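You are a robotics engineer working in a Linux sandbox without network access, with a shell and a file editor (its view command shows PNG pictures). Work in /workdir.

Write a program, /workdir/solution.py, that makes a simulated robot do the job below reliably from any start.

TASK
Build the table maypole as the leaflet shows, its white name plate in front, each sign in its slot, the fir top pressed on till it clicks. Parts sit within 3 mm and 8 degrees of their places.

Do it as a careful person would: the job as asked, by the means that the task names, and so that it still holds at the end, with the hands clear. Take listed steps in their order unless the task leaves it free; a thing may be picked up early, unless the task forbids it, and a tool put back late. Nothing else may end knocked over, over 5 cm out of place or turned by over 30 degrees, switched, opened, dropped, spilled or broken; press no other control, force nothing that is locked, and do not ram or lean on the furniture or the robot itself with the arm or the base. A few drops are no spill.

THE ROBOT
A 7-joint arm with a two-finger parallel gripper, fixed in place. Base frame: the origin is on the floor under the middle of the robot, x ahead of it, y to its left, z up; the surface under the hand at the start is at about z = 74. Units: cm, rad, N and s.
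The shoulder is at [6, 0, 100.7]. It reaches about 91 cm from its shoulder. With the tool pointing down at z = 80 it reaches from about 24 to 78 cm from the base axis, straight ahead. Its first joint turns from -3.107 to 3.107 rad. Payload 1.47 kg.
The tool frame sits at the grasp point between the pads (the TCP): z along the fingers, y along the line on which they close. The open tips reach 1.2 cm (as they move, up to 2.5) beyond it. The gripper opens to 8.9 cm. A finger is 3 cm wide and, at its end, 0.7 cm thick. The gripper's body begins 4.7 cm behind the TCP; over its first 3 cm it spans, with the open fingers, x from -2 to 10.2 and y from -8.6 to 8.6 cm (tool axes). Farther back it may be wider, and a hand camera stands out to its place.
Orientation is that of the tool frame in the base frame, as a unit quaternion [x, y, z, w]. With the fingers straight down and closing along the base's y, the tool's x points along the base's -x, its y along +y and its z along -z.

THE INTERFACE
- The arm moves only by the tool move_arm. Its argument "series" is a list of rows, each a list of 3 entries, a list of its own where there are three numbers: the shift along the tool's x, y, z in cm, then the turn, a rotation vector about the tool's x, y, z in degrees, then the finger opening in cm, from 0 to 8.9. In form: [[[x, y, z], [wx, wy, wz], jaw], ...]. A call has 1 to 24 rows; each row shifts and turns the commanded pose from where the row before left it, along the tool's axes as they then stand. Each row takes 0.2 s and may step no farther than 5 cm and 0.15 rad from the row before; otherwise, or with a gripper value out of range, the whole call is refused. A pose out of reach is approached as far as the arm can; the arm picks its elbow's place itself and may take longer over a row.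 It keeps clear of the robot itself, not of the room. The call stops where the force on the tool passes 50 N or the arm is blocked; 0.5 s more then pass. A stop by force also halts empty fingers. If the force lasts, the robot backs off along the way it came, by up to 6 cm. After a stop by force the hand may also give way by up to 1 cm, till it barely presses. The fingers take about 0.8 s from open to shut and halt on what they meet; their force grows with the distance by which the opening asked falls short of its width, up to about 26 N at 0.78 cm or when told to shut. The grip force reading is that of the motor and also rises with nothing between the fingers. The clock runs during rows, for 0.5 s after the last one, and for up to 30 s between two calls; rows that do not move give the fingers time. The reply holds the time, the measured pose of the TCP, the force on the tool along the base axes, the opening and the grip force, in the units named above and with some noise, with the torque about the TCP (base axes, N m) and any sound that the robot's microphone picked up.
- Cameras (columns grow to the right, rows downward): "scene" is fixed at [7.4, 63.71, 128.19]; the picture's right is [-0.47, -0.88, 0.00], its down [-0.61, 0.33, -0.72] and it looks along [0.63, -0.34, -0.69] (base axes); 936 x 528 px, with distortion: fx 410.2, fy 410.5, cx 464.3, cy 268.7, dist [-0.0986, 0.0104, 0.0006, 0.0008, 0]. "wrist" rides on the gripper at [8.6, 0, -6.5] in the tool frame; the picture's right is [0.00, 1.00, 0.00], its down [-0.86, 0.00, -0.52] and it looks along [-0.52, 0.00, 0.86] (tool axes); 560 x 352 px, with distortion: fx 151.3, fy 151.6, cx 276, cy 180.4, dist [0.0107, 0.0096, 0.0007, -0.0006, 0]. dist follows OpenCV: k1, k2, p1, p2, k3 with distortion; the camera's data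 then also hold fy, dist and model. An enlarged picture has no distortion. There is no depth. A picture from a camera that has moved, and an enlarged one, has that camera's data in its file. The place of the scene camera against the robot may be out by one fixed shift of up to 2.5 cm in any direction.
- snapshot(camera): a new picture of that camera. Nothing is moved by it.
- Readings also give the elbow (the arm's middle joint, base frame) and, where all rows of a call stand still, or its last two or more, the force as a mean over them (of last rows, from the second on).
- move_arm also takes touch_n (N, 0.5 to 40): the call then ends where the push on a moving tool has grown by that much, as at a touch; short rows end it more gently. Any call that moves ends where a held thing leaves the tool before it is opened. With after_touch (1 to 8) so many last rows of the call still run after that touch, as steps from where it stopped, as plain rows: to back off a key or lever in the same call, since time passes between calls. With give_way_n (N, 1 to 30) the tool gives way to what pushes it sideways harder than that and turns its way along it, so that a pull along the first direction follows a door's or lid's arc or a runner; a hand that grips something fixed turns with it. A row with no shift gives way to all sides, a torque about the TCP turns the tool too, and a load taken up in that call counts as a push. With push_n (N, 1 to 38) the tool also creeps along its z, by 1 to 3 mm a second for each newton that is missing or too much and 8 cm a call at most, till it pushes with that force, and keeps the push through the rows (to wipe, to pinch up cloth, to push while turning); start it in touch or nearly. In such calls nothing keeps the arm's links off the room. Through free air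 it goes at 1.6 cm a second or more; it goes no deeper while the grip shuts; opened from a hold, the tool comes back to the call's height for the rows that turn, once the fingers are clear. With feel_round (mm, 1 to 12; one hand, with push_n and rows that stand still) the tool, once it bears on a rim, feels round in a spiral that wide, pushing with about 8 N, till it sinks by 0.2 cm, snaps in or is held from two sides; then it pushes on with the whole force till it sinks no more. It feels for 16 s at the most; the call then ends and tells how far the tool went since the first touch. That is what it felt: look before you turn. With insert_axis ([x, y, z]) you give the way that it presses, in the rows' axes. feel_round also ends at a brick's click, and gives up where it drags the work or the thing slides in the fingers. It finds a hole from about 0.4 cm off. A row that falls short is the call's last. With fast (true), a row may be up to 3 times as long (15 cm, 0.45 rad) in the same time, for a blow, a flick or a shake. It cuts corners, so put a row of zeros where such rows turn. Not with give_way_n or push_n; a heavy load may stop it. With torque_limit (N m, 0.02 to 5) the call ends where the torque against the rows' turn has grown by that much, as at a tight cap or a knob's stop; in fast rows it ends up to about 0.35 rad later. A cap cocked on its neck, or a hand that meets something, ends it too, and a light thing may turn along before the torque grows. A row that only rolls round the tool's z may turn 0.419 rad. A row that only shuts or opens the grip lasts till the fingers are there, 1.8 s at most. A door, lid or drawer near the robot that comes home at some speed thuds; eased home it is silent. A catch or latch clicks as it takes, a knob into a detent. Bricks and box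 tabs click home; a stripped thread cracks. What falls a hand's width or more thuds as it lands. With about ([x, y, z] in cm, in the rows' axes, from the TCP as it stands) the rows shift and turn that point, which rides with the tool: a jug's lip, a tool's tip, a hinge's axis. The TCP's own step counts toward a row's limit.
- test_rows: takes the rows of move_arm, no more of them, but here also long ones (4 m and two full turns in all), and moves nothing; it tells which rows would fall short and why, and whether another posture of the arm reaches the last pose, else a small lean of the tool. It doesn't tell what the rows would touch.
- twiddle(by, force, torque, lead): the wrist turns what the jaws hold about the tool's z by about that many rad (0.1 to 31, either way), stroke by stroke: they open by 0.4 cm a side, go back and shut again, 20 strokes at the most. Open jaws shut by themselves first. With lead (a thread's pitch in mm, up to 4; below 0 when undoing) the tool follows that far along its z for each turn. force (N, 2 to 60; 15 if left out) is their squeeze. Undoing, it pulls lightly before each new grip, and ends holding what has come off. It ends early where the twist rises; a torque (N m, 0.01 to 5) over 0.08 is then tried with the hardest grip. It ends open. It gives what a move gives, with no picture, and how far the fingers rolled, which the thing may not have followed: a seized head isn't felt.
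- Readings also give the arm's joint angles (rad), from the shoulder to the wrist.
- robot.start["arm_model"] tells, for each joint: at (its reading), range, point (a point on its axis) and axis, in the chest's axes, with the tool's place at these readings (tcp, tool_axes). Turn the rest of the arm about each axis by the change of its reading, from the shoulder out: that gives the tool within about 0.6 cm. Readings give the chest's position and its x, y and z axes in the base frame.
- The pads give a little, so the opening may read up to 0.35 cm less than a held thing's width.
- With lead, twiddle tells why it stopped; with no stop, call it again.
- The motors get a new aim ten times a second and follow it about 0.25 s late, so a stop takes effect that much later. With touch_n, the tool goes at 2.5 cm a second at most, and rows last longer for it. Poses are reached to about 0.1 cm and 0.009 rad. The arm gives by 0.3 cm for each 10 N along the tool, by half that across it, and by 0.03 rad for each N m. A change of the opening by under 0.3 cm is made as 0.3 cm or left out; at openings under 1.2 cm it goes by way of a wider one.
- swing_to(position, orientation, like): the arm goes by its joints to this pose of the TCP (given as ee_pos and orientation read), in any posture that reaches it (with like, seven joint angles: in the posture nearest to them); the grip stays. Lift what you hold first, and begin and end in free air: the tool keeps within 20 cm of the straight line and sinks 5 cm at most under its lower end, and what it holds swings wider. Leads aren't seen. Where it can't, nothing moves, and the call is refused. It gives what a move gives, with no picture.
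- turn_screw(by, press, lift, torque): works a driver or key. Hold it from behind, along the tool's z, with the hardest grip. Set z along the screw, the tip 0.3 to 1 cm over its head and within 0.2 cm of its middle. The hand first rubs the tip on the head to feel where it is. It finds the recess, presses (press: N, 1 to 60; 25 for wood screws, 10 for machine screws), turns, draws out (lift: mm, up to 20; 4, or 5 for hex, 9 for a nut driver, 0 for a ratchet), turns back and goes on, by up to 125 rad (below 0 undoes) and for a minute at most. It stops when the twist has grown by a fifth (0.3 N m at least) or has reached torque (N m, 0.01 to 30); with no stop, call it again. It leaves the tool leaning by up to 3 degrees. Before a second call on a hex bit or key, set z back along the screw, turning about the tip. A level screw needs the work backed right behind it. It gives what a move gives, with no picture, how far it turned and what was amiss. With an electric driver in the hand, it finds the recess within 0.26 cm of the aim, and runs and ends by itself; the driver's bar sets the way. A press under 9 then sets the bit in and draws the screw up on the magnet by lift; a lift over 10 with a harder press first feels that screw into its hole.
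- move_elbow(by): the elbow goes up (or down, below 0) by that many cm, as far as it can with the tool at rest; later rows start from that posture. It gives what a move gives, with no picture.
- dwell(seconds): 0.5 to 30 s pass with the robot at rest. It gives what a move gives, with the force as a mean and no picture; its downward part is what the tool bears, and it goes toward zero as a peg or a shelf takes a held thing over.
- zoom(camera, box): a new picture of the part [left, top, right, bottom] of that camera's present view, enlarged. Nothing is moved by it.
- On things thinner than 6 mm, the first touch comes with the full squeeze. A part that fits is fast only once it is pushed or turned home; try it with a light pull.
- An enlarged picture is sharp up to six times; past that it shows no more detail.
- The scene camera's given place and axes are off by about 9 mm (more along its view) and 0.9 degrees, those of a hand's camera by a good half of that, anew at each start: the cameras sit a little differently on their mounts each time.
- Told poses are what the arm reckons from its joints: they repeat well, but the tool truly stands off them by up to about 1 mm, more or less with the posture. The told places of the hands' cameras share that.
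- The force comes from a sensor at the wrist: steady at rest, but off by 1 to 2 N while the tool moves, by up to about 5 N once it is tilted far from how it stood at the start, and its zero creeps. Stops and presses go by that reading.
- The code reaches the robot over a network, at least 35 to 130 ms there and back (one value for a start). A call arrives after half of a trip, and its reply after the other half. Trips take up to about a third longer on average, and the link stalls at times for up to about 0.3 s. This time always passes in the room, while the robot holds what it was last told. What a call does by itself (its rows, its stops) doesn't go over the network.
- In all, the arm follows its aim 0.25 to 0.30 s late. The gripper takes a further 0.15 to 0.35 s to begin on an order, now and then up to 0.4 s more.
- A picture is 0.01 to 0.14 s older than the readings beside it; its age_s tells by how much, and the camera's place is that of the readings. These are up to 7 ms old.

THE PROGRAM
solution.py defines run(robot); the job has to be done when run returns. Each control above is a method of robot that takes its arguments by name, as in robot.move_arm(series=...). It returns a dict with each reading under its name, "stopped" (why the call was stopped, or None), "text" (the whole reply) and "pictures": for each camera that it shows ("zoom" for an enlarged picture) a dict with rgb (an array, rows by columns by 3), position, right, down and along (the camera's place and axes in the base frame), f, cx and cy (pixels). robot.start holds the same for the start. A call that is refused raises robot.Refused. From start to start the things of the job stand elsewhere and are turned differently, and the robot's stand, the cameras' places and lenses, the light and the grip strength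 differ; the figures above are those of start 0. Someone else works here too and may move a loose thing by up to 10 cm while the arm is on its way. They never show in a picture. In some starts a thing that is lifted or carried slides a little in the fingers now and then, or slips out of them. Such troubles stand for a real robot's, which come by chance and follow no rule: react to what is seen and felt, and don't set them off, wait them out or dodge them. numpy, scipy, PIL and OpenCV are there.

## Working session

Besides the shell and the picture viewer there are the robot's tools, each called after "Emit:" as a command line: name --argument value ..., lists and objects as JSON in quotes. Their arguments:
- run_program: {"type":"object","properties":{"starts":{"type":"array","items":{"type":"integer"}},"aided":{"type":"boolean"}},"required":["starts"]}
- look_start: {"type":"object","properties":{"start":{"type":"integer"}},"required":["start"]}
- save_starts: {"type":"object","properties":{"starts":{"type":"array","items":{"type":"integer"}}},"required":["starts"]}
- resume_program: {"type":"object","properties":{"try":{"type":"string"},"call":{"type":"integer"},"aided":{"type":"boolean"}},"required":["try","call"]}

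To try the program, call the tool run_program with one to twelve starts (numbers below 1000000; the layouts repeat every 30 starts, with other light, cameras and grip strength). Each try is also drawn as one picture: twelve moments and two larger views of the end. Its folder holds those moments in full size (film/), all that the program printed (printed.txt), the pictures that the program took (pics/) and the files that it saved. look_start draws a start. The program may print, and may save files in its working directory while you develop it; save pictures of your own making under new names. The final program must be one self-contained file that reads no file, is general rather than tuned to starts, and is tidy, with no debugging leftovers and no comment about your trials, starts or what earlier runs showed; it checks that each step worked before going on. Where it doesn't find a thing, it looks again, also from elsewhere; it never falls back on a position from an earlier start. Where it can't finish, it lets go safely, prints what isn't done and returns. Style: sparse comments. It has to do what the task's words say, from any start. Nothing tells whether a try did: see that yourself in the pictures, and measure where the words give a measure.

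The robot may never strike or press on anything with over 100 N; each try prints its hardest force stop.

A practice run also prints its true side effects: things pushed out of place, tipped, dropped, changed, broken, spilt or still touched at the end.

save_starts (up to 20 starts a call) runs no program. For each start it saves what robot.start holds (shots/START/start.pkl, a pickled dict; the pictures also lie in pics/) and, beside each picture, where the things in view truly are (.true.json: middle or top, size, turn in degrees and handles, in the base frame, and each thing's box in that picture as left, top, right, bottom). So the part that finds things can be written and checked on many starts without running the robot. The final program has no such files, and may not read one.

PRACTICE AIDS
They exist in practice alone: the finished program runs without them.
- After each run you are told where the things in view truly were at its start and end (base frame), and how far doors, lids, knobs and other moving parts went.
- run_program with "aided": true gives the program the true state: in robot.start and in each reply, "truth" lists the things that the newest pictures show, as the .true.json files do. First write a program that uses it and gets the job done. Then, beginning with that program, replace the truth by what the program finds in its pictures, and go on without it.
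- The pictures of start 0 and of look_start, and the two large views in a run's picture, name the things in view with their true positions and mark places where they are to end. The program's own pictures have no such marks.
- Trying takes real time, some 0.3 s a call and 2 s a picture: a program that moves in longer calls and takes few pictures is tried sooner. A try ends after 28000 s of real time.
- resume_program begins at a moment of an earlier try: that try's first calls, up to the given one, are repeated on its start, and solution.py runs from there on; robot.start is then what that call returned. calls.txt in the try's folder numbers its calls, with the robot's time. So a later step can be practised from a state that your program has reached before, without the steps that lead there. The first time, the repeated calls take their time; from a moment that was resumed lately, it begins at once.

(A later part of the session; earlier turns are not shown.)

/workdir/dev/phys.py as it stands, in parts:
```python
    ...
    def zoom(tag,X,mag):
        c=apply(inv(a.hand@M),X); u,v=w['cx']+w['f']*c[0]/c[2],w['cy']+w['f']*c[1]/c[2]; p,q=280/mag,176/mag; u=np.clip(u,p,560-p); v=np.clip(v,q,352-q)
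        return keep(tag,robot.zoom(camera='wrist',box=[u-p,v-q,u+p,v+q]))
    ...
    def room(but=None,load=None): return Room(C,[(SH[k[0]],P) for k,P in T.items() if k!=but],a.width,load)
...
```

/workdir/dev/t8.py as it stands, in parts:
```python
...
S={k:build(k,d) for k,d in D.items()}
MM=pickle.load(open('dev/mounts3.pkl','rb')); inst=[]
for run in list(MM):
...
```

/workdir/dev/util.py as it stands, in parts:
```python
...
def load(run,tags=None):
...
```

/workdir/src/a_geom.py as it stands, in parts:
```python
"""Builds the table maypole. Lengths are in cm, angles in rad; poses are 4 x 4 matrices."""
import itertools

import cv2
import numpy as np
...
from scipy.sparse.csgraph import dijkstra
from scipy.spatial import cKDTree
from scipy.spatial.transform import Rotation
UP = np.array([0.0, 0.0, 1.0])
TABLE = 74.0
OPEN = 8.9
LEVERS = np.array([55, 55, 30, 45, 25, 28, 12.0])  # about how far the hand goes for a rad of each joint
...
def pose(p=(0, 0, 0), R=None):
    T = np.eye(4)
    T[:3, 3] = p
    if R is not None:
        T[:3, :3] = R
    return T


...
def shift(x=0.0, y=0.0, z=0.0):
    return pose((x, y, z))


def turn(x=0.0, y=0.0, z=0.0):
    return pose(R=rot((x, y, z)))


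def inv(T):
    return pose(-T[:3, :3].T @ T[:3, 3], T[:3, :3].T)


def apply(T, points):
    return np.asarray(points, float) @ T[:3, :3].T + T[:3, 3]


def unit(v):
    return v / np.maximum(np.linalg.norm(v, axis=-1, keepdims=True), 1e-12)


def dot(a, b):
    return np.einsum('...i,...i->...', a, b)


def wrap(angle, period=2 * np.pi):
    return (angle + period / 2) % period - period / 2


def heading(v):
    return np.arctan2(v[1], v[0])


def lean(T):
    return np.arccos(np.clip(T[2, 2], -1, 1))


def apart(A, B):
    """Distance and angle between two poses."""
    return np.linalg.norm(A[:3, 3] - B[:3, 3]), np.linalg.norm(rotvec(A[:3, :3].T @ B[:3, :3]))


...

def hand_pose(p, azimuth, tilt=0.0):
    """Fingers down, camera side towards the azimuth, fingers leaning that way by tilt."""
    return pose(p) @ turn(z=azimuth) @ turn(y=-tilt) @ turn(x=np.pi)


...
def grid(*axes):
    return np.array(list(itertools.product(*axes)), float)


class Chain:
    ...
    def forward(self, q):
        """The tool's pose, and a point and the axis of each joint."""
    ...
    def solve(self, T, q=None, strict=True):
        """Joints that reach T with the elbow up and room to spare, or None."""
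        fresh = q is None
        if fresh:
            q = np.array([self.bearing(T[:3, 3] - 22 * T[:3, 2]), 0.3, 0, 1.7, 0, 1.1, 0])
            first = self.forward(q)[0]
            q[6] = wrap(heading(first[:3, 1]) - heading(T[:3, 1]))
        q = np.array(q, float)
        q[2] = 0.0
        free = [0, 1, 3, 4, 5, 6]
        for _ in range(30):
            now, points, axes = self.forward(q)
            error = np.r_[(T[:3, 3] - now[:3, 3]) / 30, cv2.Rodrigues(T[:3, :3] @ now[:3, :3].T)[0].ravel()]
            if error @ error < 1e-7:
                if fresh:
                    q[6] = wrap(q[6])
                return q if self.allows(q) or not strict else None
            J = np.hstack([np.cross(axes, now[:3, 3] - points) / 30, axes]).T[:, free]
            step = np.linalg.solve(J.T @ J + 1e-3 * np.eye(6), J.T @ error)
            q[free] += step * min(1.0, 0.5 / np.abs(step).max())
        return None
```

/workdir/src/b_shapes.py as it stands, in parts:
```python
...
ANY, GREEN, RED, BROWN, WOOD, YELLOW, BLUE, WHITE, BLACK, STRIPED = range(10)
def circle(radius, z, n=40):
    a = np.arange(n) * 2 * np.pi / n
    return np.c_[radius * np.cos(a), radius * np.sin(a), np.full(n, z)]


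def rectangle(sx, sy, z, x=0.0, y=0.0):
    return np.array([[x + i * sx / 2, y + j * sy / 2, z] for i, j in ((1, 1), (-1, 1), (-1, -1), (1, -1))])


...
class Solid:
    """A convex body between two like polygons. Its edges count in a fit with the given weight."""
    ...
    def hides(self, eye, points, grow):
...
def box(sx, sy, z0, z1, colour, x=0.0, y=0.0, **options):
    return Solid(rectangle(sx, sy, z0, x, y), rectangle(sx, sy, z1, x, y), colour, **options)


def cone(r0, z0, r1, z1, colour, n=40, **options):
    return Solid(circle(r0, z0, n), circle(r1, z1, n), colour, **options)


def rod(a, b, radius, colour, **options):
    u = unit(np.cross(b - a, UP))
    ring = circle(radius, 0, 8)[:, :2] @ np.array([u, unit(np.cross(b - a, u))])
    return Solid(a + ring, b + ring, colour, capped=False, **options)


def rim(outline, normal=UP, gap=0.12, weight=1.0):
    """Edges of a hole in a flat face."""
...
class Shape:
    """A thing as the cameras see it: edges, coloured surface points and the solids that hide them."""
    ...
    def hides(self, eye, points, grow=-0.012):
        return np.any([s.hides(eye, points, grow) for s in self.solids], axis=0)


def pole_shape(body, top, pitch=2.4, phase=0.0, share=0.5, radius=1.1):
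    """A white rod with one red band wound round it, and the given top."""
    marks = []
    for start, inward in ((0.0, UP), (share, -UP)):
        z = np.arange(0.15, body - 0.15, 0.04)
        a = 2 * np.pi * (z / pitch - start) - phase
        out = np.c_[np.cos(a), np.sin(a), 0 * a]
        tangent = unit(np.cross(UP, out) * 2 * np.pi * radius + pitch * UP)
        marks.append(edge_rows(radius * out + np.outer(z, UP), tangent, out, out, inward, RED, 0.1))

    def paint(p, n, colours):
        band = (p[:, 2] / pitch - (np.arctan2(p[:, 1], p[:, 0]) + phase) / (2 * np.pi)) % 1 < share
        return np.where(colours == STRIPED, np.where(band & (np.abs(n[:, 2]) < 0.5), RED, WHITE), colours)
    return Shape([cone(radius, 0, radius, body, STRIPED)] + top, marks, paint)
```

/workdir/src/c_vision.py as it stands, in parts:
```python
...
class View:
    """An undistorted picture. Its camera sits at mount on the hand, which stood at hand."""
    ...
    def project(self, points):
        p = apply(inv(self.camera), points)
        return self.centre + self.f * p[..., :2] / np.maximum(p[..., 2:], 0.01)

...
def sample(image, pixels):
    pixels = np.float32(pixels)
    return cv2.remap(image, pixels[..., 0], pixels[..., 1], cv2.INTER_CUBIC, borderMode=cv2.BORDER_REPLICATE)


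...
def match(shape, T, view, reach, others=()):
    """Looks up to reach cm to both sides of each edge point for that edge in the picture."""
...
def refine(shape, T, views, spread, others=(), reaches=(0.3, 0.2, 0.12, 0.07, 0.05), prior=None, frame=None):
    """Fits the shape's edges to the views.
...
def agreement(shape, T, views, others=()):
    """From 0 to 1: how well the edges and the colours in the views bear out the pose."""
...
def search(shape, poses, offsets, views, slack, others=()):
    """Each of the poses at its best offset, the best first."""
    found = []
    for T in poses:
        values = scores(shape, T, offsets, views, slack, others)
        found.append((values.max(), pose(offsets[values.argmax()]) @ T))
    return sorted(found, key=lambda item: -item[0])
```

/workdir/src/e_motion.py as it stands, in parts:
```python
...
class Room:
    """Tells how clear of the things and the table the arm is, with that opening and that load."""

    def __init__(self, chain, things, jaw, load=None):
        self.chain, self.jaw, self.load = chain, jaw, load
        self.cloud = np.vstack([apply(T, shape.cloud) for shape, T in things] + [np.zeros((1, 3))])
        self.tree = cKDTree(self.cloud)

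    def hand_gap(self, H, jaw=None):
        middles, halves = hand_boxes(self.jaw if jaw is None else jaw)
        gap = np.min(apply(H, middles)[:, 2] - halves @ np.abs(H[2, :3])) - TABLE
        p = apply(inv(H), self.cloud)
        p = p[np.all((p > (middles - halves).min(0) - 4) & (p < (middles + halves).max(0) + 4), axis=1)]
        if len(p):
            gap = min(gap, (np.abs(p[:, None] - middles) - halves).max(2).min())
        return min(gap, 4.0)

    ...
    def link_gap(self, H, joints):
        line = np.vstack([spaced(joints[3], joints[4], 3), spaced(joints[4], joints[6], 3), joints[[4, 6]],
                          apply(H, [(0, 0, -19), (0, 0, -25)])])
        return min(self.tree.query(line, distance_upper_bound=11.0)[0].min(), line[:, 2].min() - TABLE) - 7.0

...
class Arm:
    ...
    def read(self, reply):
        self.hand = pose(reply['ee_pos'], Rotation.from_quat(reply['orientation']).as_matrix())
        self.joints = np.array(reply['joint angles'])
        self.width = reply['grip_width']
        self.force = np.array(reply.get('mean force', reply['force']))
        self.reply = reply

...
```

View /workdir/dev/a.png

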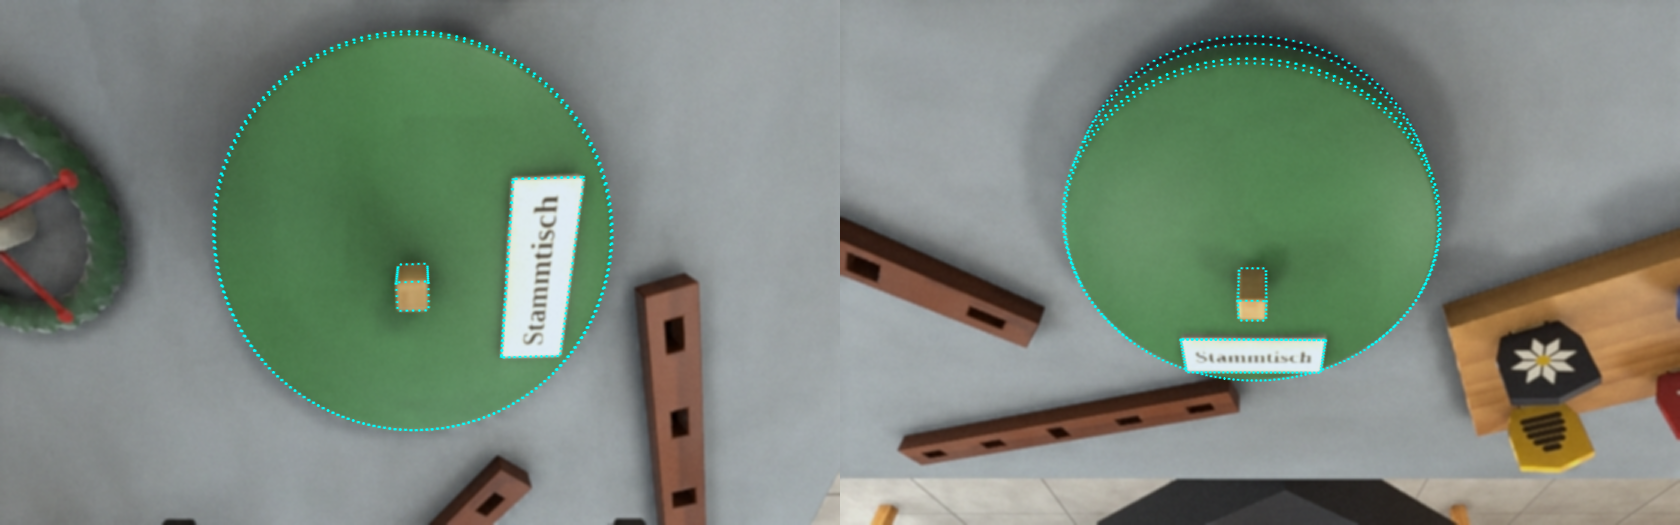

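```bash
cd /workdir && cat > src/b2_parts.py <<'E'


def foot_shape():
    return Shape([cone(6.98, 0, 6.98, 0.7, BLACK, 96, weight=0.3), cone(6.99, 0.7, 6.98, 1.73, GREEN, 96, weight=0.5),
                  cone(6.95, 1.73, 2, 2.4, GREEN, 24, weight=0), box(1, 1, 2.4, 4.22, WOOD, bevel=0.1, weight=2),
                  box(6.23, 2.2, 2.4, 2.56, WHITE, y=-4.3, bevel=0.04)], gap=0.2)


def board_shape():
    pegs = [Solid(circle(0.42, 1.15, 12) + (x, 0, 0), circle(0.42, 2.35, 12) + (x, 0, 0), WOOD) for x in (-6.5, 6.5)]
    return Shape([box(19.9, 5.9, 0, 1.15, WOOD)] + pegs, gap=0.2)


def leaflet_shape():
    sheet = np.array([(-21, -9.6, 0.45), (21, -9.6, 0.45), (21, 5.4, 26.5), (-21, 5.4, 26.5)])
    prop = np.array([(0, -9.0, 0), (0, 9.65, 0), (0, 2.5, 20)])
    return Shape([Solid(sheet, sheet + (0, 0.1, -0.05), WHITE),
                  Solid(prop - (17, 0, 0), prop + (17, 0, 0), ANY, weight=0)], gap=0.4)


def arm_shape(length, slots):
    holes = [rectangle(1.1, 1.1, 1.18)] + [rectangle(1.5, 0.7, 1.18, x) for x in slots]
    return Shape([box(length - 0.08, 1.97, 0, 1.18, BROWN)], [rim(hole) for hole in holes])


def sign_shape(colour):
    half = [(1.19, 0, 1.1), (1.7, 0, 2.27), (1.7, 0, 4.48)]
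    face = np.array(half + [(0, 0, 4.98)] + [(-x, y, z) for x, y, z in half[::-1]])

    def paint(p, n, colours):
        return np.where((np.abs(p[:, 0]) < 1.25) & (np.abs(p[:, 2] - 3.05) < 1.35), ANY, colours)
    return Shape([Solid(face - (0, 0.295, 0), face + (0, 0.295, 0), colour, bevel=0.06),
                  box(1.38, 0.59, 0, 1.1, WOOD, bevel=0.06)], paint=paint, gap=0.11)


def wreath_shape(radius):
    tube = circle(0.545, 0, 10)[:, [0, 2, 1]] + (radius, 0, 0.6)
    ring = [Solid(apply(turn(z=a), tube), apply(turn(z=a + np.pi / 8), tube), GREEN, capped=False, weight=0.2)
            for a in np.arange(16) * np.pi / 8]
    spokes = [rod(*apply(turn(z=a), [(0.9, 0, 1.6), (radius - 0.17, 0, 1.16)]), 0.12, RED, weight=0.4)
              for a in (np.arange(4) + 0.5) * np.pi / 2]
    return Shape([cone(0.9, 0, 0.9, 2.8, WHITE)] + ring + spokes, [rim(circle(0.54, 2.8))])


def fir_shape():
    return Shape([cone(1.0, 0, 1.0, 1.6, BROWN), cone(1.8, 1.6, 1.8, 1.86, GREEN), cone(1.8, 1.86, 1.1, 2.9, GREEN),
                  cone(1.5, 2.9, 0.7, 4.2, GREEN), cone(1.0, 4.2, 0.06, 5.8, GREEN)], gap=0.12)


def tip_reach(jaw):
    """How far the finger tips stand beyond the TCP."""
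    return np.sqrt(5.5 ** 2 - (jaw / 2 - 0.9) ** 2) - 3.0


def finger_poses(jaw):
    return [turn(z=a) @ shift(0, jaw / 2, tip_reach(jaw)) for a in (0, np.pi)]


FINGER = Shape([box(3.2, 0.8, -4, 0, BLACK, y=0.4), box(3.2, 1.5, -6, -2, BLACK, y=0.75)], gap=0.5)


# ---------------------------------------------------------------- the kit

# The pads close on point, reach depth beyond it and stay above floor; a round part has no yaws.
Hold = namedtuple('Hold', 'point width depth floor yaws final', defaults=(0.0, None, True))


class Kind:
    """A sort of thing: its telling colour, the ways it may lie, its symmetry and how it may be held.

    A rest is a turn, the angle after which its heading repeats, and the number of headings to try.
    """

    def __init__(self, name, shape, colour, rests, folds=1, holds=()):
        self.name, self.shape, self.colour, self.folds, self.holds = name, shape, colour, folds, holds
        self.round = any(hold.yaws is None for hold in holds)
        self.ups = np.array([R[2, :3] for R, _, _ in rests])
        self.rests = [self.grounded(turn(z=k * period / n) @ R) for R, period, n in rests for k in range(n)]

    def grounded(self, T):
        """The pose shifted so that the thing rests on the origin."""
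        return shift(*-apply(T, self.shape.middle)[:2], -apply(T, self.shape.corners)[:, 2].min()) @ T

    def levelled(self, T):
        """The pose turned into the nearest rest."""
        ups = apply(turn(z=heading(T[2]) + np.pi), self.ups) if self.round else self.ups
        up = T[:3, :3] @ ups[np.argmax(ups @ T[2, :3])]
        centre = pose(apply(T, self.shape.middle))
        return centre @ turn(*unit(np.cross(up, UP)) * np.arccos(min(up[2], 1))) @ inv(centre) @ T


def pole_kind(name, top, hold):
    rests = [(turn(), FULL, 8)] + [(turn(y=QUARTER) @ turn(z=k * FULL / 3), FULL, 20) for k in range(3)]
    return Kind(name, pole_shape(top), RED, rests, 4, [hold])


def arm_kind(name, length, slots):
    rests = [(turn(), HALF, int(1.6 * length)), (turn(x=QUARTER), HALF, int(1.6 * length)), (turn(x=-QUARTER), HALF, 0)]
    holds = [Hold((x, 0, 0.7), 2.0, 0.52, 0.0, (0, HALF), x == 0) for x in np.linspace(-1, 1, 7) * (length / 2 - 1.8)]
    return Kind(name, arm_shape(length, slots), BROWN, rests, 2, holds)


def sign_kind(name, colour):
    rests = [(turn(), HALF, 0), (turn(x=QUARTER), FULL, 20), (turn(x=-QUARTER), FULL, 0)]
    holds = [Hold((0, 0, 3.5), 0.6, 1.25, 0.0, (0, HALF)), Hold((0, 0, 3.4), 3.4, 0.5, 0.0, (QUARTER, -QUARTER))]
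    return Kind(name, sign_shape(colour), colour, rests, 2, holds)


def wreath_kind(name, radius):
    return Kind(name, wreath_shape(radius), GREEN, [(turn(), QUARTER, 6)], 4, [Hold((0, 0, 2.4), 1.8, 0.55, 1.8)])


FOOT = Kind('foot', foot_shape(), GREEN, [(turn(), FULL, 24)])
LEAFLET = Kind('leaflet', leaflet_shape(), WHITE, [(turn(), FULL, 0)])
HOLDER = Kind('sign holder', Shape([box(19.94, 9.94, 0, 1.6, WOOD)], gap=0.2), WOOD, [(turn(), HALF, 30)])
BOARD = Kind('peg board', board_shape(), WOOD, [(turn(), HALF, 30)])
SECTION = pole_kind('pole section', [box(0.99, 0.99, 5.3, 8.5, WOOD, bevel=0.1)], Hold((0, 0, 4.4), 2.2, 1.2))
TIP = pole_kind('pole tip', [cone(0.5, 5.5, 0.5, 12.3, WOOD), cone(0.5, 12.3, 0.35, 12.5, WOOD)],
                Hold((0, 0, 7.2), 1.0, 1.3, 5.8))
LONG_ARM = arm_kind('long cross arm', 22.0, (-9, -4.6, 4.6, 9))
SHORT_ARM = arm_kind('short cross arm', 13.2, (-4.6, 4.6))
BELL, SKEP, STEIN, TREE, FLOWER, HEART = SIGNS = [
    sign_kind('red bell sign', RED), sign_kind('yellow skep sign', YELLOW), sign_kind('blue stein sign', BLUE),
    sign_kind('green fir sign', GREEN), sign_kind('black flower sign', BLACK), sign_kind('white heart sign', WHITE)]
LARGE_WREATH, SMALL_WREATH = wreath_kind('large wreath', 3.68), wreath_kind('small wreath', 2.27)
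FIR_TOP = Kind('fir top', fir_shape(), GREEN, [(turn(), FULL, 1), (turn(y=1.985), FULL, 20), (turn(y=1.107), FULL, 20)],
               24, [Hold((0, 0, 1.73), 3.6, 1.25, 0.3)])
HOLDER_SLOTS = [shift(x, y, 0.5) for x in (-6.8, 0, 6.8) for y in (-3.2, 3.2)]

# The leaflet's steps: the part, the step that brought the part it goes on (0 is the foot),
# its seat on that part, and how far it slides in.
Step = namedtuple('Step', 'kind on seat depth')
STEPS = [Step(SECTION, 0, shift(z=2.4), 1.8), Step(LONG_ARM, 1, shift(z=5.5), 3.0),
         Step(SKEP, 2, shift(-4.6, 0, 0.1), 1.1), Step(HEART, 2, shift(4.6, 0, 0.1), 1.1),
         Step(STEIN, 2, shift(-9, 0, 0.1), 1.1), Step(TREE, 2, shift(9, 0, 0.1), 1.1),
         Step(SECTION, 1, shift(z=6.7), 1.8), Step(SHORT_ARM, 7, shift(z=5.5), 3.0),
         Step(BELL, 8, shift(-4.6, 0, 0.1), 1.1), Step(FLOWER, 8, shift(4.6, 0, 0.1), 1.1),
         Step(TIP, 7, shift(z=6.7), 1.8), Step(LARGE_WREATH, 11, shift(z=5.5), 7.0),
         Step(SMALL_WREATH, 11, shift(z=8.3), 4.2), Step(FIR_TOP, 11, shift(z=11.1), 1.4)]


class Thing:
    def __init__(self, kind):
        self.kind, self.shape = kind, kind.shape
        self.pose = None
        self.hint = None

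    @property
    def middle(self):
        return apply(self.pose, self.shape.middle)

    def lose(self, hint=None):
        self.hint = self.middle if hint is None else hint
        self.pose = None
E
python3 - <<'E'
s=open('/workdir/src/a_geom.py').read()
s=s.replace("import itertools\n","import itertools\nfrom collections import namedtuple\n")
s=s.replace("TABLE = 74.0\n","QUARTER, HALF, FULL = np.pi / 2, np.pi, 2 * np.pi\nTABLE = 74.0\n")
s=s.replace("from scipy.spatial import cKDTree","from scipy.spatial import Delaunay, cKDTree")
s=s.replace("def lean(T):","def azimuth(H):\n    \"\"\"Where the hand's camera side points.\"\"\"\n    return heading(H[:3, 1]) + QUARTER\n\n\ndef lean(T):")
s=s.replace("def hand_pose(p, azimuth, tilt=0.0):","def hand_pose(p, side, tilt=0.0):").replace("camera side towards the azimuth, fingers","the camera towards that side, the fingers").replace("turn(z=azimuth) @ turn(y=-tilt)","turn(z=side) @ turn(y=-tilt)")
s=s.replace("        fresh = q is None\n","        if np.linalg.norm(T[:3, 3] - 24.7 * T[:3, 2] - self.shoulder) > 73:\n            return None\n        fresh = q is None\n")
open('/workdir/src/a_geom.py','w').write(s)
s=open('/workdir/src/b_shapes.py').read()
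s=s.replace("def pole_shape(body, top, pitch=2.4, phase=0.0, share=0.5, radius=1.1):","def pole_shape(top, body=5.5, radius=1.107, pitch=2.68, phase=1.75, share=0.49):")
open('/workdir/src/b_shapes.py','w').write(s)
s=open('/workdir/src/e_motion.py').read()
s=s.replace("def __init__(self, chain, things, jaw, load=None):\n        self.chain, self.jaw, self.load = chain, jaw, load","def __init__(self, chain, table, things, jaw, load=None):\n        self.chain, self.table, self.jaw, self.load = chain, table, jaw, load").replace("- TABLE","- self.table")
open('/workdir/src/e_motion.py','w').write(s)
E
cat > src/d_find.py <<'E'


# ---------------------------------------------------------------- finding

def colour_spots(kind, views, known, centre, reach, most):
    """Places on the table with a patch of the kind's colour that no known thing accounts for."""
    axis = np.arange(-reach, reach, 0.5)
    ground = (centre + grid(axis, axis, [1.5])).reshape(len(axis), len(axis), 3)
    votes, count = np.zeros(ground.shape[:2]), 0.3
    for view in views:
        shown = view.colours[kind.colour].copy()
        for shape, T in list(known) + [(FINGER, view.hand @ P) for P in finger_poses(view.jaw)]:
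            for solid in shape.solids:
                alike = solid.colour == kind.colour or solid.colour == STRIPED and kind.colour in (RED, WHITE)
                if alike or shape is LEAFLET.shape:
                    points = apply(T, shape.cloud if shape is LEAFLET.shape else solid.corners)
                    points = points[apply(inv(view.camera), points)[:, 2] > 2]
                    if len(points):
                        hull = cv2.convexHull(np.int32(view.project(points)))
                        cv2.polylines(cv2.fillConvexPoly(shown, hull, 0), [hull], True, 0, 5)
        pixels = view.project(ground)
        votes += sample(shown, pixels) * view.inside(pixels)
        count += view.inside(pixels)
    votes /= count
    sigma = 0.6 * min(kind.shape.radius, 7)
    blobs = cv2.GaussianBlur(votes, (0, 0), sigma) - 0.9 * cv2.GaussianBlur(votes, (0, 0), 4 * sigma)
    peaks = (blobs == cv2.dilate(blobs, np.ones((9, 9)))) & (blobs > 0.015)
    return ground[peaks][np.argsort(-blobs[peaks])[:most]] - 1.5 * UP


def best_views(views, point, most=3):
    showing = [view for view in views if view.inside(view.project(point), 8)]
    return sorted(showing, key=lambda view: -view.f / np.linalg.norm(view.camera[:3, 3] - point))[:most]


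def overlap(shape, T, others):
    """The share of the shape's surface that lies within the others."""
    points = apply(T, shape.points[:300] - 0.15 * shape.normals[:300])
    inside = np.zeros(len(points), bool)
    for other, P in others:
        if np.linalg.norm(apply(P, other.middle) - apply(T, shape.middle)) < other.radius + shape.radius:
            inside |= other.distance(apply(inv(P), points)) < 0
    return inside.mean()


def fit_resting(kind, T, views, others, tilt=0.01, rise=0.15, reaches=(0.6, 0.45, 0.3, 0.2, 0.12, 0.07)):
    frame, spread = pose(apply(T, kind.shape.middle)), [1, 1, rise, tilt, tilt, 0.5]
    if kind.round and lean(T) > 1:
        frame, spread[3] = frame @ turn(z=heading(T[:3, 2])), 0.5 if kind.colour == RED else tilt
    return refine(kind.shape, T, views, spread, others, reaches, frame=frame)


def sightings(kind, views, known, spots, guesses=(), reach=None):
    """Poses of such a thing near the spots or the guesses, with their agreement, the likeliest first."""
    shape, rough = kind.shape, []
    reach = reach or max(2.5, 0.75 * shape.radius if kind.colour in (BROWN, WOOD, GREEN) else 0)
    axis = np.arange(-reach, reach + 0.1, 0.5)
    for spot in spots:
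        offsets = spot + grid(axis, axis, (0, 1.3, 2.3) if kind.holds else (0,))
        rough += search(shape, [pose(spot) @ T for T in kind.rests], offsets - spot,
                        best_views(views, spot + 2 * UP), 0.5)[:4]
    rough = [T for _, T in sorted(rough, key=lambda item: -item[0]) if overlap(shape, T, known) < 0.3]
    found = []
    for T in rough[:8] + [T for T in guesses if overlap(shape, T, known) < 0.3]:
        near = best_views(views, apply(T, shape.middle))
        T = fit_resting(kind, T, near, known)
        if overlap(shape, T, known) < 0.3:
            found.append((agreement(shape, T, near, known), T))
    return sorted(found, key=lambda item: -item[0])


def find_leaflet(views, foot):
    poses = [foot @ shift(y=25) @ turn(z=a) for a in np.arange(-0.6, 0.61, 0.04)]
    offsets = grid(np.arange(-35, 36), np.arange(-14, 25), [0]) @ foot[:3, :3].T
    rough = search(LEAFLET.shape, poses, offsets, views, 1.0)[:4]
    fits = [fit_resting(LEAFLET, T, views, (), reaches=(1.5, 1.0, 0.6, 0.4)) for _, T in rough]
    return max(((agreement(LEAFLET.shape, T, views), T) for T in fits), key=lambda item: item[0])


class Eyes:
    """The wrist camera."""

    def __init__(self, robot, arm):
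        self.robot, self.arm = robot, arm
        self.lens = robot.snapshot(camera='wrist')['pictures']['wrist']
        self.told = inv(arm.hand) @ self.camera(self.lens)
        self.mount = self.told
        self.table_colour = None

    @staticmethod
    def camera(picture):
        axes = np.array([picture['right'], picture['down'], picture['along']]).T
        return pose(picture['position'], Rotation.from_matrix(axes).as_matrix())

    def shoot(self, point, radius):
        """A view of all within radius of the point."""
        lens, p = self.lens, apply(inv(self.arm.hand @ self.mount), point)
        size = np.array(lens['rgb'].shape[1::-1])
        depth = max(p[2], 1.0)
        half = size * np.clip(lens['f'] * radius * np.linalg.norm(p) / depth ** 2 / size[1], 1 / 12, 1 / 2)
        centre = np.clip((lens['cx'], lens['cy']) + lens['f'] * p[:2] / depth, half, size - half)
        picture = self.robot.zoom(camera='wrist', box=np.r_[centre - half, centre + half].tolist())['pictures']['zoom']
        if self.table_colour is None:
            self.table_colour = self.commonest_colour(picture['rgb'])
        return View(picture, self.camera(picture) @ inv(self.told), self.mount, self.table_colour, self.arm.width)

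    @staticmethod
    def commonest_colour(rgb):
        h, w = rgb.shape[:2]
        pixels = np.float32(rgb[h // 5:h // 2:2, w // 4:3 * w // 4:2]).reshape(-1, 3) + 1
        logs = np.log(pixels)
        tones = np.c_[np.diff(logs) / 0.03, logs.mean(1) / 0.25]
        return np.median(pixels[max(cKDTree(tones).query_ball_point(tones[::20], 1), key=len)], axis=0)

    def calibrate(self, views, foot):
        """Finds the camera's true place on the hand from views of the foot; gives the foot's pose."""
        shape, start, axis = FOOT.shape, self.mount, np.arange(-2.4, 2.5, 0.2)
        matches = []
        for view in views:
            T = search(shape, [foot], grid(axis, axis, (-1, 0, 1)), [view], 0.3)[0][1]
            matches.append(match(shape, fit_resting(FOOT, T, [view], (), rise=1), view, 0.08))

        def placed(x):
            return pose(x[6:9]) @ foot @ turn(z=x[9])

        def errors(x):
            self.mount = pose(x[:3]) @ start @ turn(*x[3:6])
            parts = [x[:3] / 0.5, x[3:6] / 0.01]
            for view, (points, found, normal, weight, _, _) in zip(views, matches):
                view.mount = self.mount
                parts.append(np.sqrt(6 * weight) * dot(found - view.project(apply(placed(x), points)), normal))
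            return np.concatenate(parts)
        x = np.zeros(10)
        for reach in (0.25, 0.12, 0.08, 0.08):
            x = least_squares(errors, x, loss='soft_l1', f_scale=0.5).x
            errors(x)
            matches = [match(shape, placed(x), view, reach) for view in views]
        note('calib', x[:3], np.degrees(x[3:6]), placed(x)[:3, 3], np.median(abs(errors(x))))  #DEV
        return placed(x)
E
cat > src/f_plan.py <<'E'


# ---------------------------------------------------------------- planning grips

# tool is the tool's pose in the part's frame.
Grip = namedtuple('Grip', 'cost tool hold opening', defaults=(OPEN,))
FINGER_END = np.array([(1.5, 0, -0.4), (1.1, 0, 0), (-1.1, 0, 0), (-1.5, 0, -0.4)])


def grips(kind, T):
    """All ways to hold a part that lies at T, the plainest first."""
    found, upright = [], lean(T) < 0.35
    for hold in kind.holds:
        yaws = hold.yaws or (np.arange(24) * FULL / 24 if upright else heading(T[2]) + np.array([0, HALF]))
        floor = max(apply(T, kind.shape.corners)[:, 2].min() + 0.12, T[2, 3] + hold.floor if upright else 0)
        for yaw, tilt in itertools.product(yaws, np.radians(np.arange(-120, 121, 7.5))):
            H = T @ hand_pose(hold.point, yaw, tilt)
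            if H[2, 2] > -0.4 or abs(H[2, 1]) > 0.5:
                continue
            H = H @ shift(np.clip(1.6 * H[2, 0], -0.8, 0.8), 0, hold.depth)
            H = shift(z=max(0, floor - apply(H, FINGER_END)[:, 2].min())) @ H @ shift(z=-tip_reach(hold.width))
            found.append(Grip(2 * abs(tilt) + np.arccos(min(-H[2, 2], 1)) + 0.1 * abs(hold.point[0]), inv(T) @ H, hold))
    return sorted(found, key=lambda grip: grip.cost)


def headroom(shape, T, H):
    """How far the hand has to rise from H to be clear of the part at T."""
    return max(apply(T, shape.corners)[:, 2].max() - apply(H, FINGER_END + 2.5 * UP)[:, 2].min() + 3, 6)


def strain(room, H, rise, width, openings):
    """How awkward it is to come down to H and work the fingers there, and with which opening; or None."""
    q = room.chain.solve(H)
    if q is None or room.chain.solve(shift(z=rise) @ H, q) is None:
        return None
    if room.link_gap(H, room.chain.forward(q)[1]) < 0 or room.hand_gap(H, width) < 0:
        return None
    best = None
    for k, spare in enumerate(openings):
        opening = min(width + spare, OPEN)
        gap = min(room.hand_gap(shift(z=z) @ H, opening, floor=False) for z in np.linspace(0, rise, 6))
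        cost = 0.4 * k + 1.5 * max(0.7 - gap, 0) + 0.05 * q[6] ** 2 + 0.1 * q[4] ** 2 + max(0.9 - q[3], 0)
        if gap > 0.05 and (best is None or cost < best[0]):
            best = cost, opening
        if gap > 0.7:
            break
    return best


def picks(room, kind, T, final):
    """The grips that the arm can take on a part at T."""
    own = Room(room.chain, room.table, [(kind.shape, T)], OPEN)
    for grip in grips(kind, T):
        H, width = T @ grip.tool, grip.hold.width
        if (grip.hold.final or not final) and own.hand_gap(H, width + 0.8, floor=False) > 0:
            effort = strain(room, H, headroom(kind.shape, T, H), width, (2.4, 1.4, 0.8))
            if effort:
                yield grip._replace(cost=grip.cost + effort[0], opening=effort[1])


def seating(room, step, goal, tool, width):
    """The cost of the best of the part's like poses at the goal, its turn, and the opening that lets go; or None."""
    options, folds = [], step.kind.folds
    for k in range(folds):
        T = goal @ turn(z=k * FULL / folds)
        rise = max(step.depth + 4, headroom(step.kind.shape, T, T @ tool))
        effort = strain(room, T @ tool, rise, width, (1.4, 0.8, 0.35))
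        if effort:
            reversed_sign = k > 0 and step.kind in SIGNS
            options.append((effort[0] + 0.8 * reversed_sign, turn(z=k * FULL / folds), effort[1]))
    return min(options, key=lambda option: option[0], default=None)


def direct_grip(room, step, T, goal, choices=16):
    """A grip that takes the part from T straight to its seat, or None."""
    options = []
    for grip in picks(room, step.kind, T, final=True):
        seat = seating(room, step, goal, grip.tool, grip.hold.width)
        if seat:
            options.append(grip._replace(cost=grip.cost + seat[0]))
            if len(options) >= choices:
                break
    return min(options, key=lambda grip: grip.cost, default=None)


def layings(kind, T, spots):
    """Poses in which the part, now at T, could be put down."""
    rests = [turn()] * (kind not in SIGNS) + [kind.levelled(T)] * bool(lean(T) > 0.6)
    for rest, spot, k in itertools.product(rests, spots, (0, 1, -1, 2, -2, 3, -3, 4, -4, 5, -5, 6)):
        yield pose(spot) @ kind.grounded(turn(z=k * FULL / 12) @ rest)


def can_lay(room, kind, T, tool, width):
    return strain(room, T @ tool, headroom(kind.shape, T, T @ tool), width, (1.4,)) is not None


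def viewpoints(room, hand, shape, T, others, beside=None):
    """Poses of the hand from which the camera sees the thing well, and from another side than beside."""
    target, options = apply(T, shape.middle), []
    distance = max(18.0, 2.7 * shape.radius)
    points = apply(T, shape.points[:30] + 0.1 * shape.normals[:30])
    near = [(s, inv(P)) for s, P in others if np.linalg.norm(apply(P, s.middle) - target) < s.radius + distance]
    for slant, k in itertools.product((0.42, 0.75), range(10)):
        way = apply(turn(z=k * FULL / 10) @ turn(y=slant), UP)
        if beside is not None and way @ unit(beside - target) > 0.87:
            continue
        eye = target + distance * way
        hidden = np.any([s.hides(apply(B, eye), apply(B, points)) for s, B in near], axis=0).mean()
        bearing = room.chain.bearing(eye)
        for side, pitch, back in itertools.product((azimuth(hand), bearing, bearing + 1.3, bearing - 1.3),
                                                   (0.05, 0.33), (0, 7)):
            outward = way @ (np.cos(side), np.sin(side), 0)
            H = hand_pose(eye + back * way, side, pitch - np.arctan2(outward, way[2])) @ shift(-8.6, 0, 6.5)
            far, angle = apart(hand, H)
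            options.append((6 * hidden + slant + far / 30 + angle + back / 8 + 0.2 * abs(wrap(side - bearing)), H))
    for _, H in sorted(options, key=lambda option: option[0]):
        q = room.chain.solve(H) if room.hand_gap(H) > 3 else None
        if q is not None and room.gap(q) > 3:
            yield H
E
python3 - <<'E'
s=open('/workdir/src/e_motion.py').read()
s=s.replace("def hand_gap(self, H, jaw=None):","def hand_gap(self, H, jaw=None, floor=True):").replace("np.abs(H[2, :3])) - self.table\n","np.abs(H[2, :3])) - self.table + 0.15 if floor else 4.0\n")
open('/workdir/src/e_motion.py','w').write(s)
E
cat > dev/lib.py <<'E'
import glob as _g
for _f in sorted(_g.glob('src/*.py')): exec(compile(open(_f).read(),_f,'exec'))
exec(open('dev/util.py').read())
def note(*a): print(*a)
E
mv src/b2_parts.py src/bb_parts.py
cat > dev/t9.py <<'E'
exec(open('dev/lib.py').read())
MM=pickle.load(open('dev/mounts3.pkl','rb'))
for run in sys.argv[1:]:
    V,M,TT=load(run,['survey','over'])
    print(run,Eyes.commonest_colour(V[0].rgb),np.median(V[0].rgb[100:170,200:360].reshape(-1,3)/V[0].image[100:170,200:360].reshape(-1,3),0))
    def rep(kind,S,t0):
        e=[]
        for a,T in S[:5]:
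            d,t=min([(np.linalg.norm(apply(T,kind.shape.middle)-t['centre']),t) for t in TT if kind.name in t['name']],key=lambda x:x[0]); e.append('%.2f(%.1f %d)'%(a,d,np.degrees(wrap(heading(T[:3,0])-np.radians(t['yaw'])))))
        print('%-18s %.1fs'%(kind.name,time.time()-t0),*e)
    t0=time.time(); S=sightings(FOOT,V[:1],[],colour_spots(FOOT,V[:1],[],np.array([40,30,74.]),60,6)); rep(FOOT,S,t0); F=S[0][1]
    for v in V: v.mount=MM[run]
    F=fit_resting(FOOT,F,best_views(V,F[:3,3]),(),reaches=(1.5,1,.6,.3,.1))
    t0=time.time(); L=find_leaflet(V,F); rep(LEAFLET,[L],t0)
    known=[(FOOT.shape,F),(LEAFLET.shape,L[1])]; V=V[1:]
    for kind in [HOLDER]+SIGNS+[TIP,BOARD,SECTION,SECTION,LONG_ARM,SHORT_ARM,LARGE_WREATH,SMALL_WREATH,FIR_TOP]:
        t0=time.time()
        if kind in SIGNS: S=sightings(kind,V,known,[],[known[2][1]@s for s in HOLDER_SLOTS])
        else: S=sightings(kind,V,known,colour_spots(kind,V,known,F[:3,3],65,6))
        rep(kind,S,t0)
        if S: known.append((kind.shape,S[0][1]))
E
OMP_NUM_THREADS=1 python3 dev/t9.py 007_start4 007_start10 > /tmp/a & OMP_NUM_THREADS=1 python3 dev/t9.py 007_start22 007_start27; wait; cat /tmp/a
```

```text
007_start22 [152. 155. 152.] [138.046 137.048 134.066]
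foot               0.9s 0.83(0.2 -1) 0.83(0.2 -1) 0.83(0.2 -1) 0.74(0.2 16) 0.43(86.0 101)
leaflet            2.9s 0.88(0.1 0)
sign holder        2.9s 0.90(0.1 -179) 0.90(0.1 -179) 0.90(0.1 -179) 0.90(0.1 -179) 0.90(0.1 -179)
red bell sign      0.1s 0.70(0.1 179) 0.00(9.4 179) 0.00(6.9 179) 0.00(6.4 -179) 0.00(9.4 -179)
yellow skep sign   0.1s 0.63(0.1 179) 0.09(13.7 179) 0.00(6.4 -179) 0.00(15.1 179) 0.00(9.4 -179)
blue stein sign    0.1s 0.66(0.1 -179) 0.00(6.8 179) 0.00(9.3 179) 0.00(6.9 -179)
green fir sign     0.1s 0.75(0.1 179) 0.00(6.3 179) 0.00(15.1 -179)
black flower sign  0.1s 0.27(0.1 -179) 0.00(13.7 179)
white heart sign   0.0s 0.82(0.1 179)
pole tip           2.1s 0.67(0.1 2) 0.67(0.1 5) 0.64(0.1 -33) 0.56(24.6 79) 0.56(24.6 61)
peg board          2.4s 0.92(0.1 -179) 0.92(0.1 -179) 0.92(0.1 -179) 0.92(0.1 -179) 0.73(86.5 97)
pole section       2.4s 0.73(0.1 0) 0.73(0.1 0) 0.72(0.1 10) 0.66(0.1 -36) 0.61(0.9 94)
pole section       1.8s 0.72(0.1 10) 0.66(0.1 -36) 0.61(0.9 94) 0.57(0.2 -79) 0.30(34.2 50)
long cross arm     17.5s 0.81(0.1 0) 0.81(0.1 0) 0.81(0.1 0) 0.74(0.7 0) 0.74(0.7 0)
short cross arm    3.8s 0.77(0.1 179) 0.77(0.1 179) 0.71(51.0 107) 0.64(51.5 107) 0.60(0.3 175)
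large wreath       1.4s 0.66(0.1 7) 0.66(0.1 7) 0.66(0.1 7) 0.66(0.1 7) 0.66(0.1 -3)
small wreath       1.0s 0.67(0.2 95) 0.67(0.2 95) 0.67(0.2 96) 0.67(0.2 96) 0.67(0.2 96)
fir top            0.7s 0.78(0.1 76) 0.55(0.9 -143) 0.54(0.9 -130) 0.54(0.9 -158) 0.00(49.1 73)
007_start27 [112. 120. 126.] [115.027 122.038 127.036]
foot               0.9s 0.87(0.3 0) 0.87(0.3 -1) 0.87(0.3 -1) 0.72(0.3 24) 0.48(86.6 99)
leaflet            2.7s 0.85(0.1 0)
sign holder        3.0s 0.87(0.1 -179) 0.87(0.1 -179) 0.87(0.1 -179) 0.87(0.1 -179) 0.87(0.1 -179)
red bell sign      0.2s 0.75(0.1 -179) 0.00(9.4 -179) 0.00(6.9 179) 0.00(6.4 -179) 0.00(9.3 -179)
yellow skep sign   0.1s 0.78(0.1 -178) 0.06(13.6 179) 0.00(15.0 -179) 0.00(9.4 -179) 0.00(6.4 -179)
blue stein sign    0.1s 0.73(0.0 -179) 0.00(6.8 -179) 0.00(9.4 179) 0.00(6.8 -179)
green fir sign     0.1s 0.77(0.0 179) 0.00(6.4 -179) 0.00(15.0 -179)
black flower sign  0.1s 0.56(0.0 -179) 0.03(13.6 -179)
white heart sign   0.0s 0.82(0.1 -179)
pole tip           3.8s 0.68(0.1 -11) 0.67(0.1 -1) 0.67(0.1 8) 0.60(0.1 -166) 0.60(11.2 -117)
peg board          2.3s 0.91(0.1 -179) 0.91(0.1 -179) 0.91(0.1 -179) 0.91(0.1 -179) 0.91(0.1 -179)
pole section       3.1s 0.76(0.0 -5) 0.76(0.0 -5) 0.73(0.1 6) 0.71(0.5 75) 0.71(0.4 56)
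pole section       3.0s 0.73(0.1 6) 0.71(0.2 39) 0.70(0.2 -33) 0.66(0.2 -76) 0.35(37.1 140)
long cross arm     16.4s 0.91(0.0 0) 0.91(0.0 0) 0.78(0.5 0) 0.67(0.1 2) 0.67(0.1 2)
short cross arm    4.2s 0.92(0.1 -179) 0.92(0.1 0) 0.74(80.4 -128) 0.73(80.8 -128) 0.70(81.1 -129)
large wreath       1.2s 0.72(0.0 2) 0.72(0.0 2) 0.72(0.0 2) 0.71(0.1 -2) 0.71(0.1 -2)
small wreath       0.7s 0.73(0.0 94) 0.73(0.0 94) 0.73(0.0 96) 0.73(0.0 96) 0.71(0.0 78)
fir top            0.6s 0.79(0.1 -136) 0.79(0.1 -135) 0.79(0.1 -135) 0.53(0.8 68) 0.00(40.9 -22)
007_start4 [137. 133. 121.] [124.035 118.051 106.046]
foot               0.9s 0.86(0.6 -1) 0.85(0.6 0) 0.85(0.6 0) 0.71(0.7 22) 0.47(88.8 78)
leaflet            2.9s 0.90(0.2 0)
sign holder        3.0s 0.85(0.2 -179) 0.85(0.2 -179) 0.85(0.2 -179) 0.85(0.2 -179) 0.85(0.2 -179)
red bell sign      0.2s 0.67(0.2 -179) 0.00(9.4 -179) 0.00(6.8 179) 0.00(6.5 -179) 0.00(9.4 -179)
yellow skep sign   0.2s 0.76(0.1 -179) 0.08(13.6 179) 0.05(6.5 -179) 0.00(15.0 -179) 0.00(9.3 -179)
blue stein sign    0.1s 0.74(0.1 -179) 0.00(6.7 -179) 0.00(9.3 179) 0.00(6.9 -179)
green fir sign     0.1s 0.80(0.1 179) 0.00(6.4 -179) 0.00(15.1 -179)
black flower sign  0.1s 0.45(0.2 179) 0.00(13.5 -179)
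white heart sign   0.0s 0.86(0.2 -179)
pole tip           2.2s 0.71(0.1 -5) 0.71(0.1 -16) 0.69(0.5 44) 0.64(0.8 86) 0.60(29.4 135)
peg board          2.0s 0.93(0.1 179) 0.93(0.1 179) 0.93(0.1 179) 0.93(0.1 179) 0.82(0.1 179)
pole section       2.7s 0.74(0.1 3) 0.72(0.2 -2) 0.66(0.2 87) 0.64(1.2 94) 0.62(0.2 90)
pole section       3.0s 0.72(0.2 -2) 0.66(0.2 87) 0.61(0.2 -91) 0.58(0.2 178) 0.29(46.3 47)
long cross arm     16.2s 0.92(0.1 -179) 0.92(0.1 -179) 0.79(0.7 -179) 0.79(0.7 -179) 0.68(10.6 95)
short cross arm    4.4s 0.91(0.1 179) 0.78(66.1 175) 0.75(0.8 179) 0.75(67.3 175) 0.74(65.9 174)
large wreath       1.2s 0.73(0.2 1) 0.73(0.2 1) 0.73(0.2 1) 0.73(0.2 1) 0.73(0.2 1)
small wreath       0.7s 0.73(0.1 177) 0.73(0.1 177) 0.73(0.1 177) 0.72(0.2 -175) 0.72(0.2 -175)
fir top            0.7s 0.75(0.2 -149) 0.75(0.2 -149) 0.75(0.2 -149) 0.56(0.9 52) 0.00(39.4 -29)
007_start10 [113. 105. 100.] [126.042 114.051 107.061]
foot               0.8s 0.92(0.6 0) 0.92(0.6 0) 0.92(0.6 0) 0.81(0.6 18) 0.46(85.2 92)
leaflet            2.8s 0.82(0.1 0)
sign holder        2.9s 0.87(0.2 -179) 0.87(0.2 -179) 0.87(0.2 -179) 0.87(0.2 -179) 0.87(0.2 -179)
red bell sign      0.2s 0.68(0.2 -179) 0.00(9.3 -179) 0.00(6.7 -179) 0.00(6.4 179) 0.00(9.4 179)
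yellow skep sign   0.1s 0.80(0.2 -178) 0.08(13.5 -179) 0.03(6.4 179) 0.00(15.0 -179) 0.00(9.3 179)
blue stein sign    0.1s 0.63(0.2 179) 0.00(6.8 -179) 0.00(9.3 -179) 0.00(6.9 179)
green fir sign     0.1s 0.76(0.1 -179) 0.00(6.4 -179) 0.00(15.1 179)
black flower sign  0.1s 0.51(0.2 179) 0.00(13.5 -179)
white heart sign   0.0s 0.83(0.1 -179)
pole tip           3.3s 0.57(0.2 -2) 0.56(0.2 -25) 0.53(16.5 -25) 0.52(16.5 -5) 0.50(16.6 55)
peg board          2.0s 0.88(0.1 179) 0.88(0.1 179) 0.86(0.4 179) 0.86(0.4 179) 0.80(88.0 91)
pole section       3.3s 0.71(0.2 0) 0.64(0.6 0) 0.62(0.5 63) 0.60(0.6 88) 0.60(0.6 88)
pole section       3.4s 0.62(0.5 63) 0.60(0.6 88) 0.60(0.6 88) 0.56(0.8 140) 0.27(46.6 29)
long cross arm     15.4s 0.89(0.2 0) 0.89(0.2 0) 0.89(0.2 0) 0.89(0.2 0) 0.74(0.5 0)
short cross arm    4.6s 0.82(0.2 0) 0.82(0.2 0) 0.77(63.4 -41) 0.76(0.3 0) 0.75(60.6 -41)
large wreath       1.4s 0.69(0.1 92) 0.69(0.1 92) 0.69(0.1 92) 0.69(0.1 177) 0.69(0.1 177)
small wreath       0.8s 0.73(0.2 -91) 0.72(0.2 -93) 0.71(0.2 -80) 0.67(0.2 -36) 0.21(13.3 -69)
fir top            0.9s 0.82(0.2 6) 0.55(0.9 -178) 0.54(0.9 156) 0.52(0.9 -144) 0.00(50.3 40)
```

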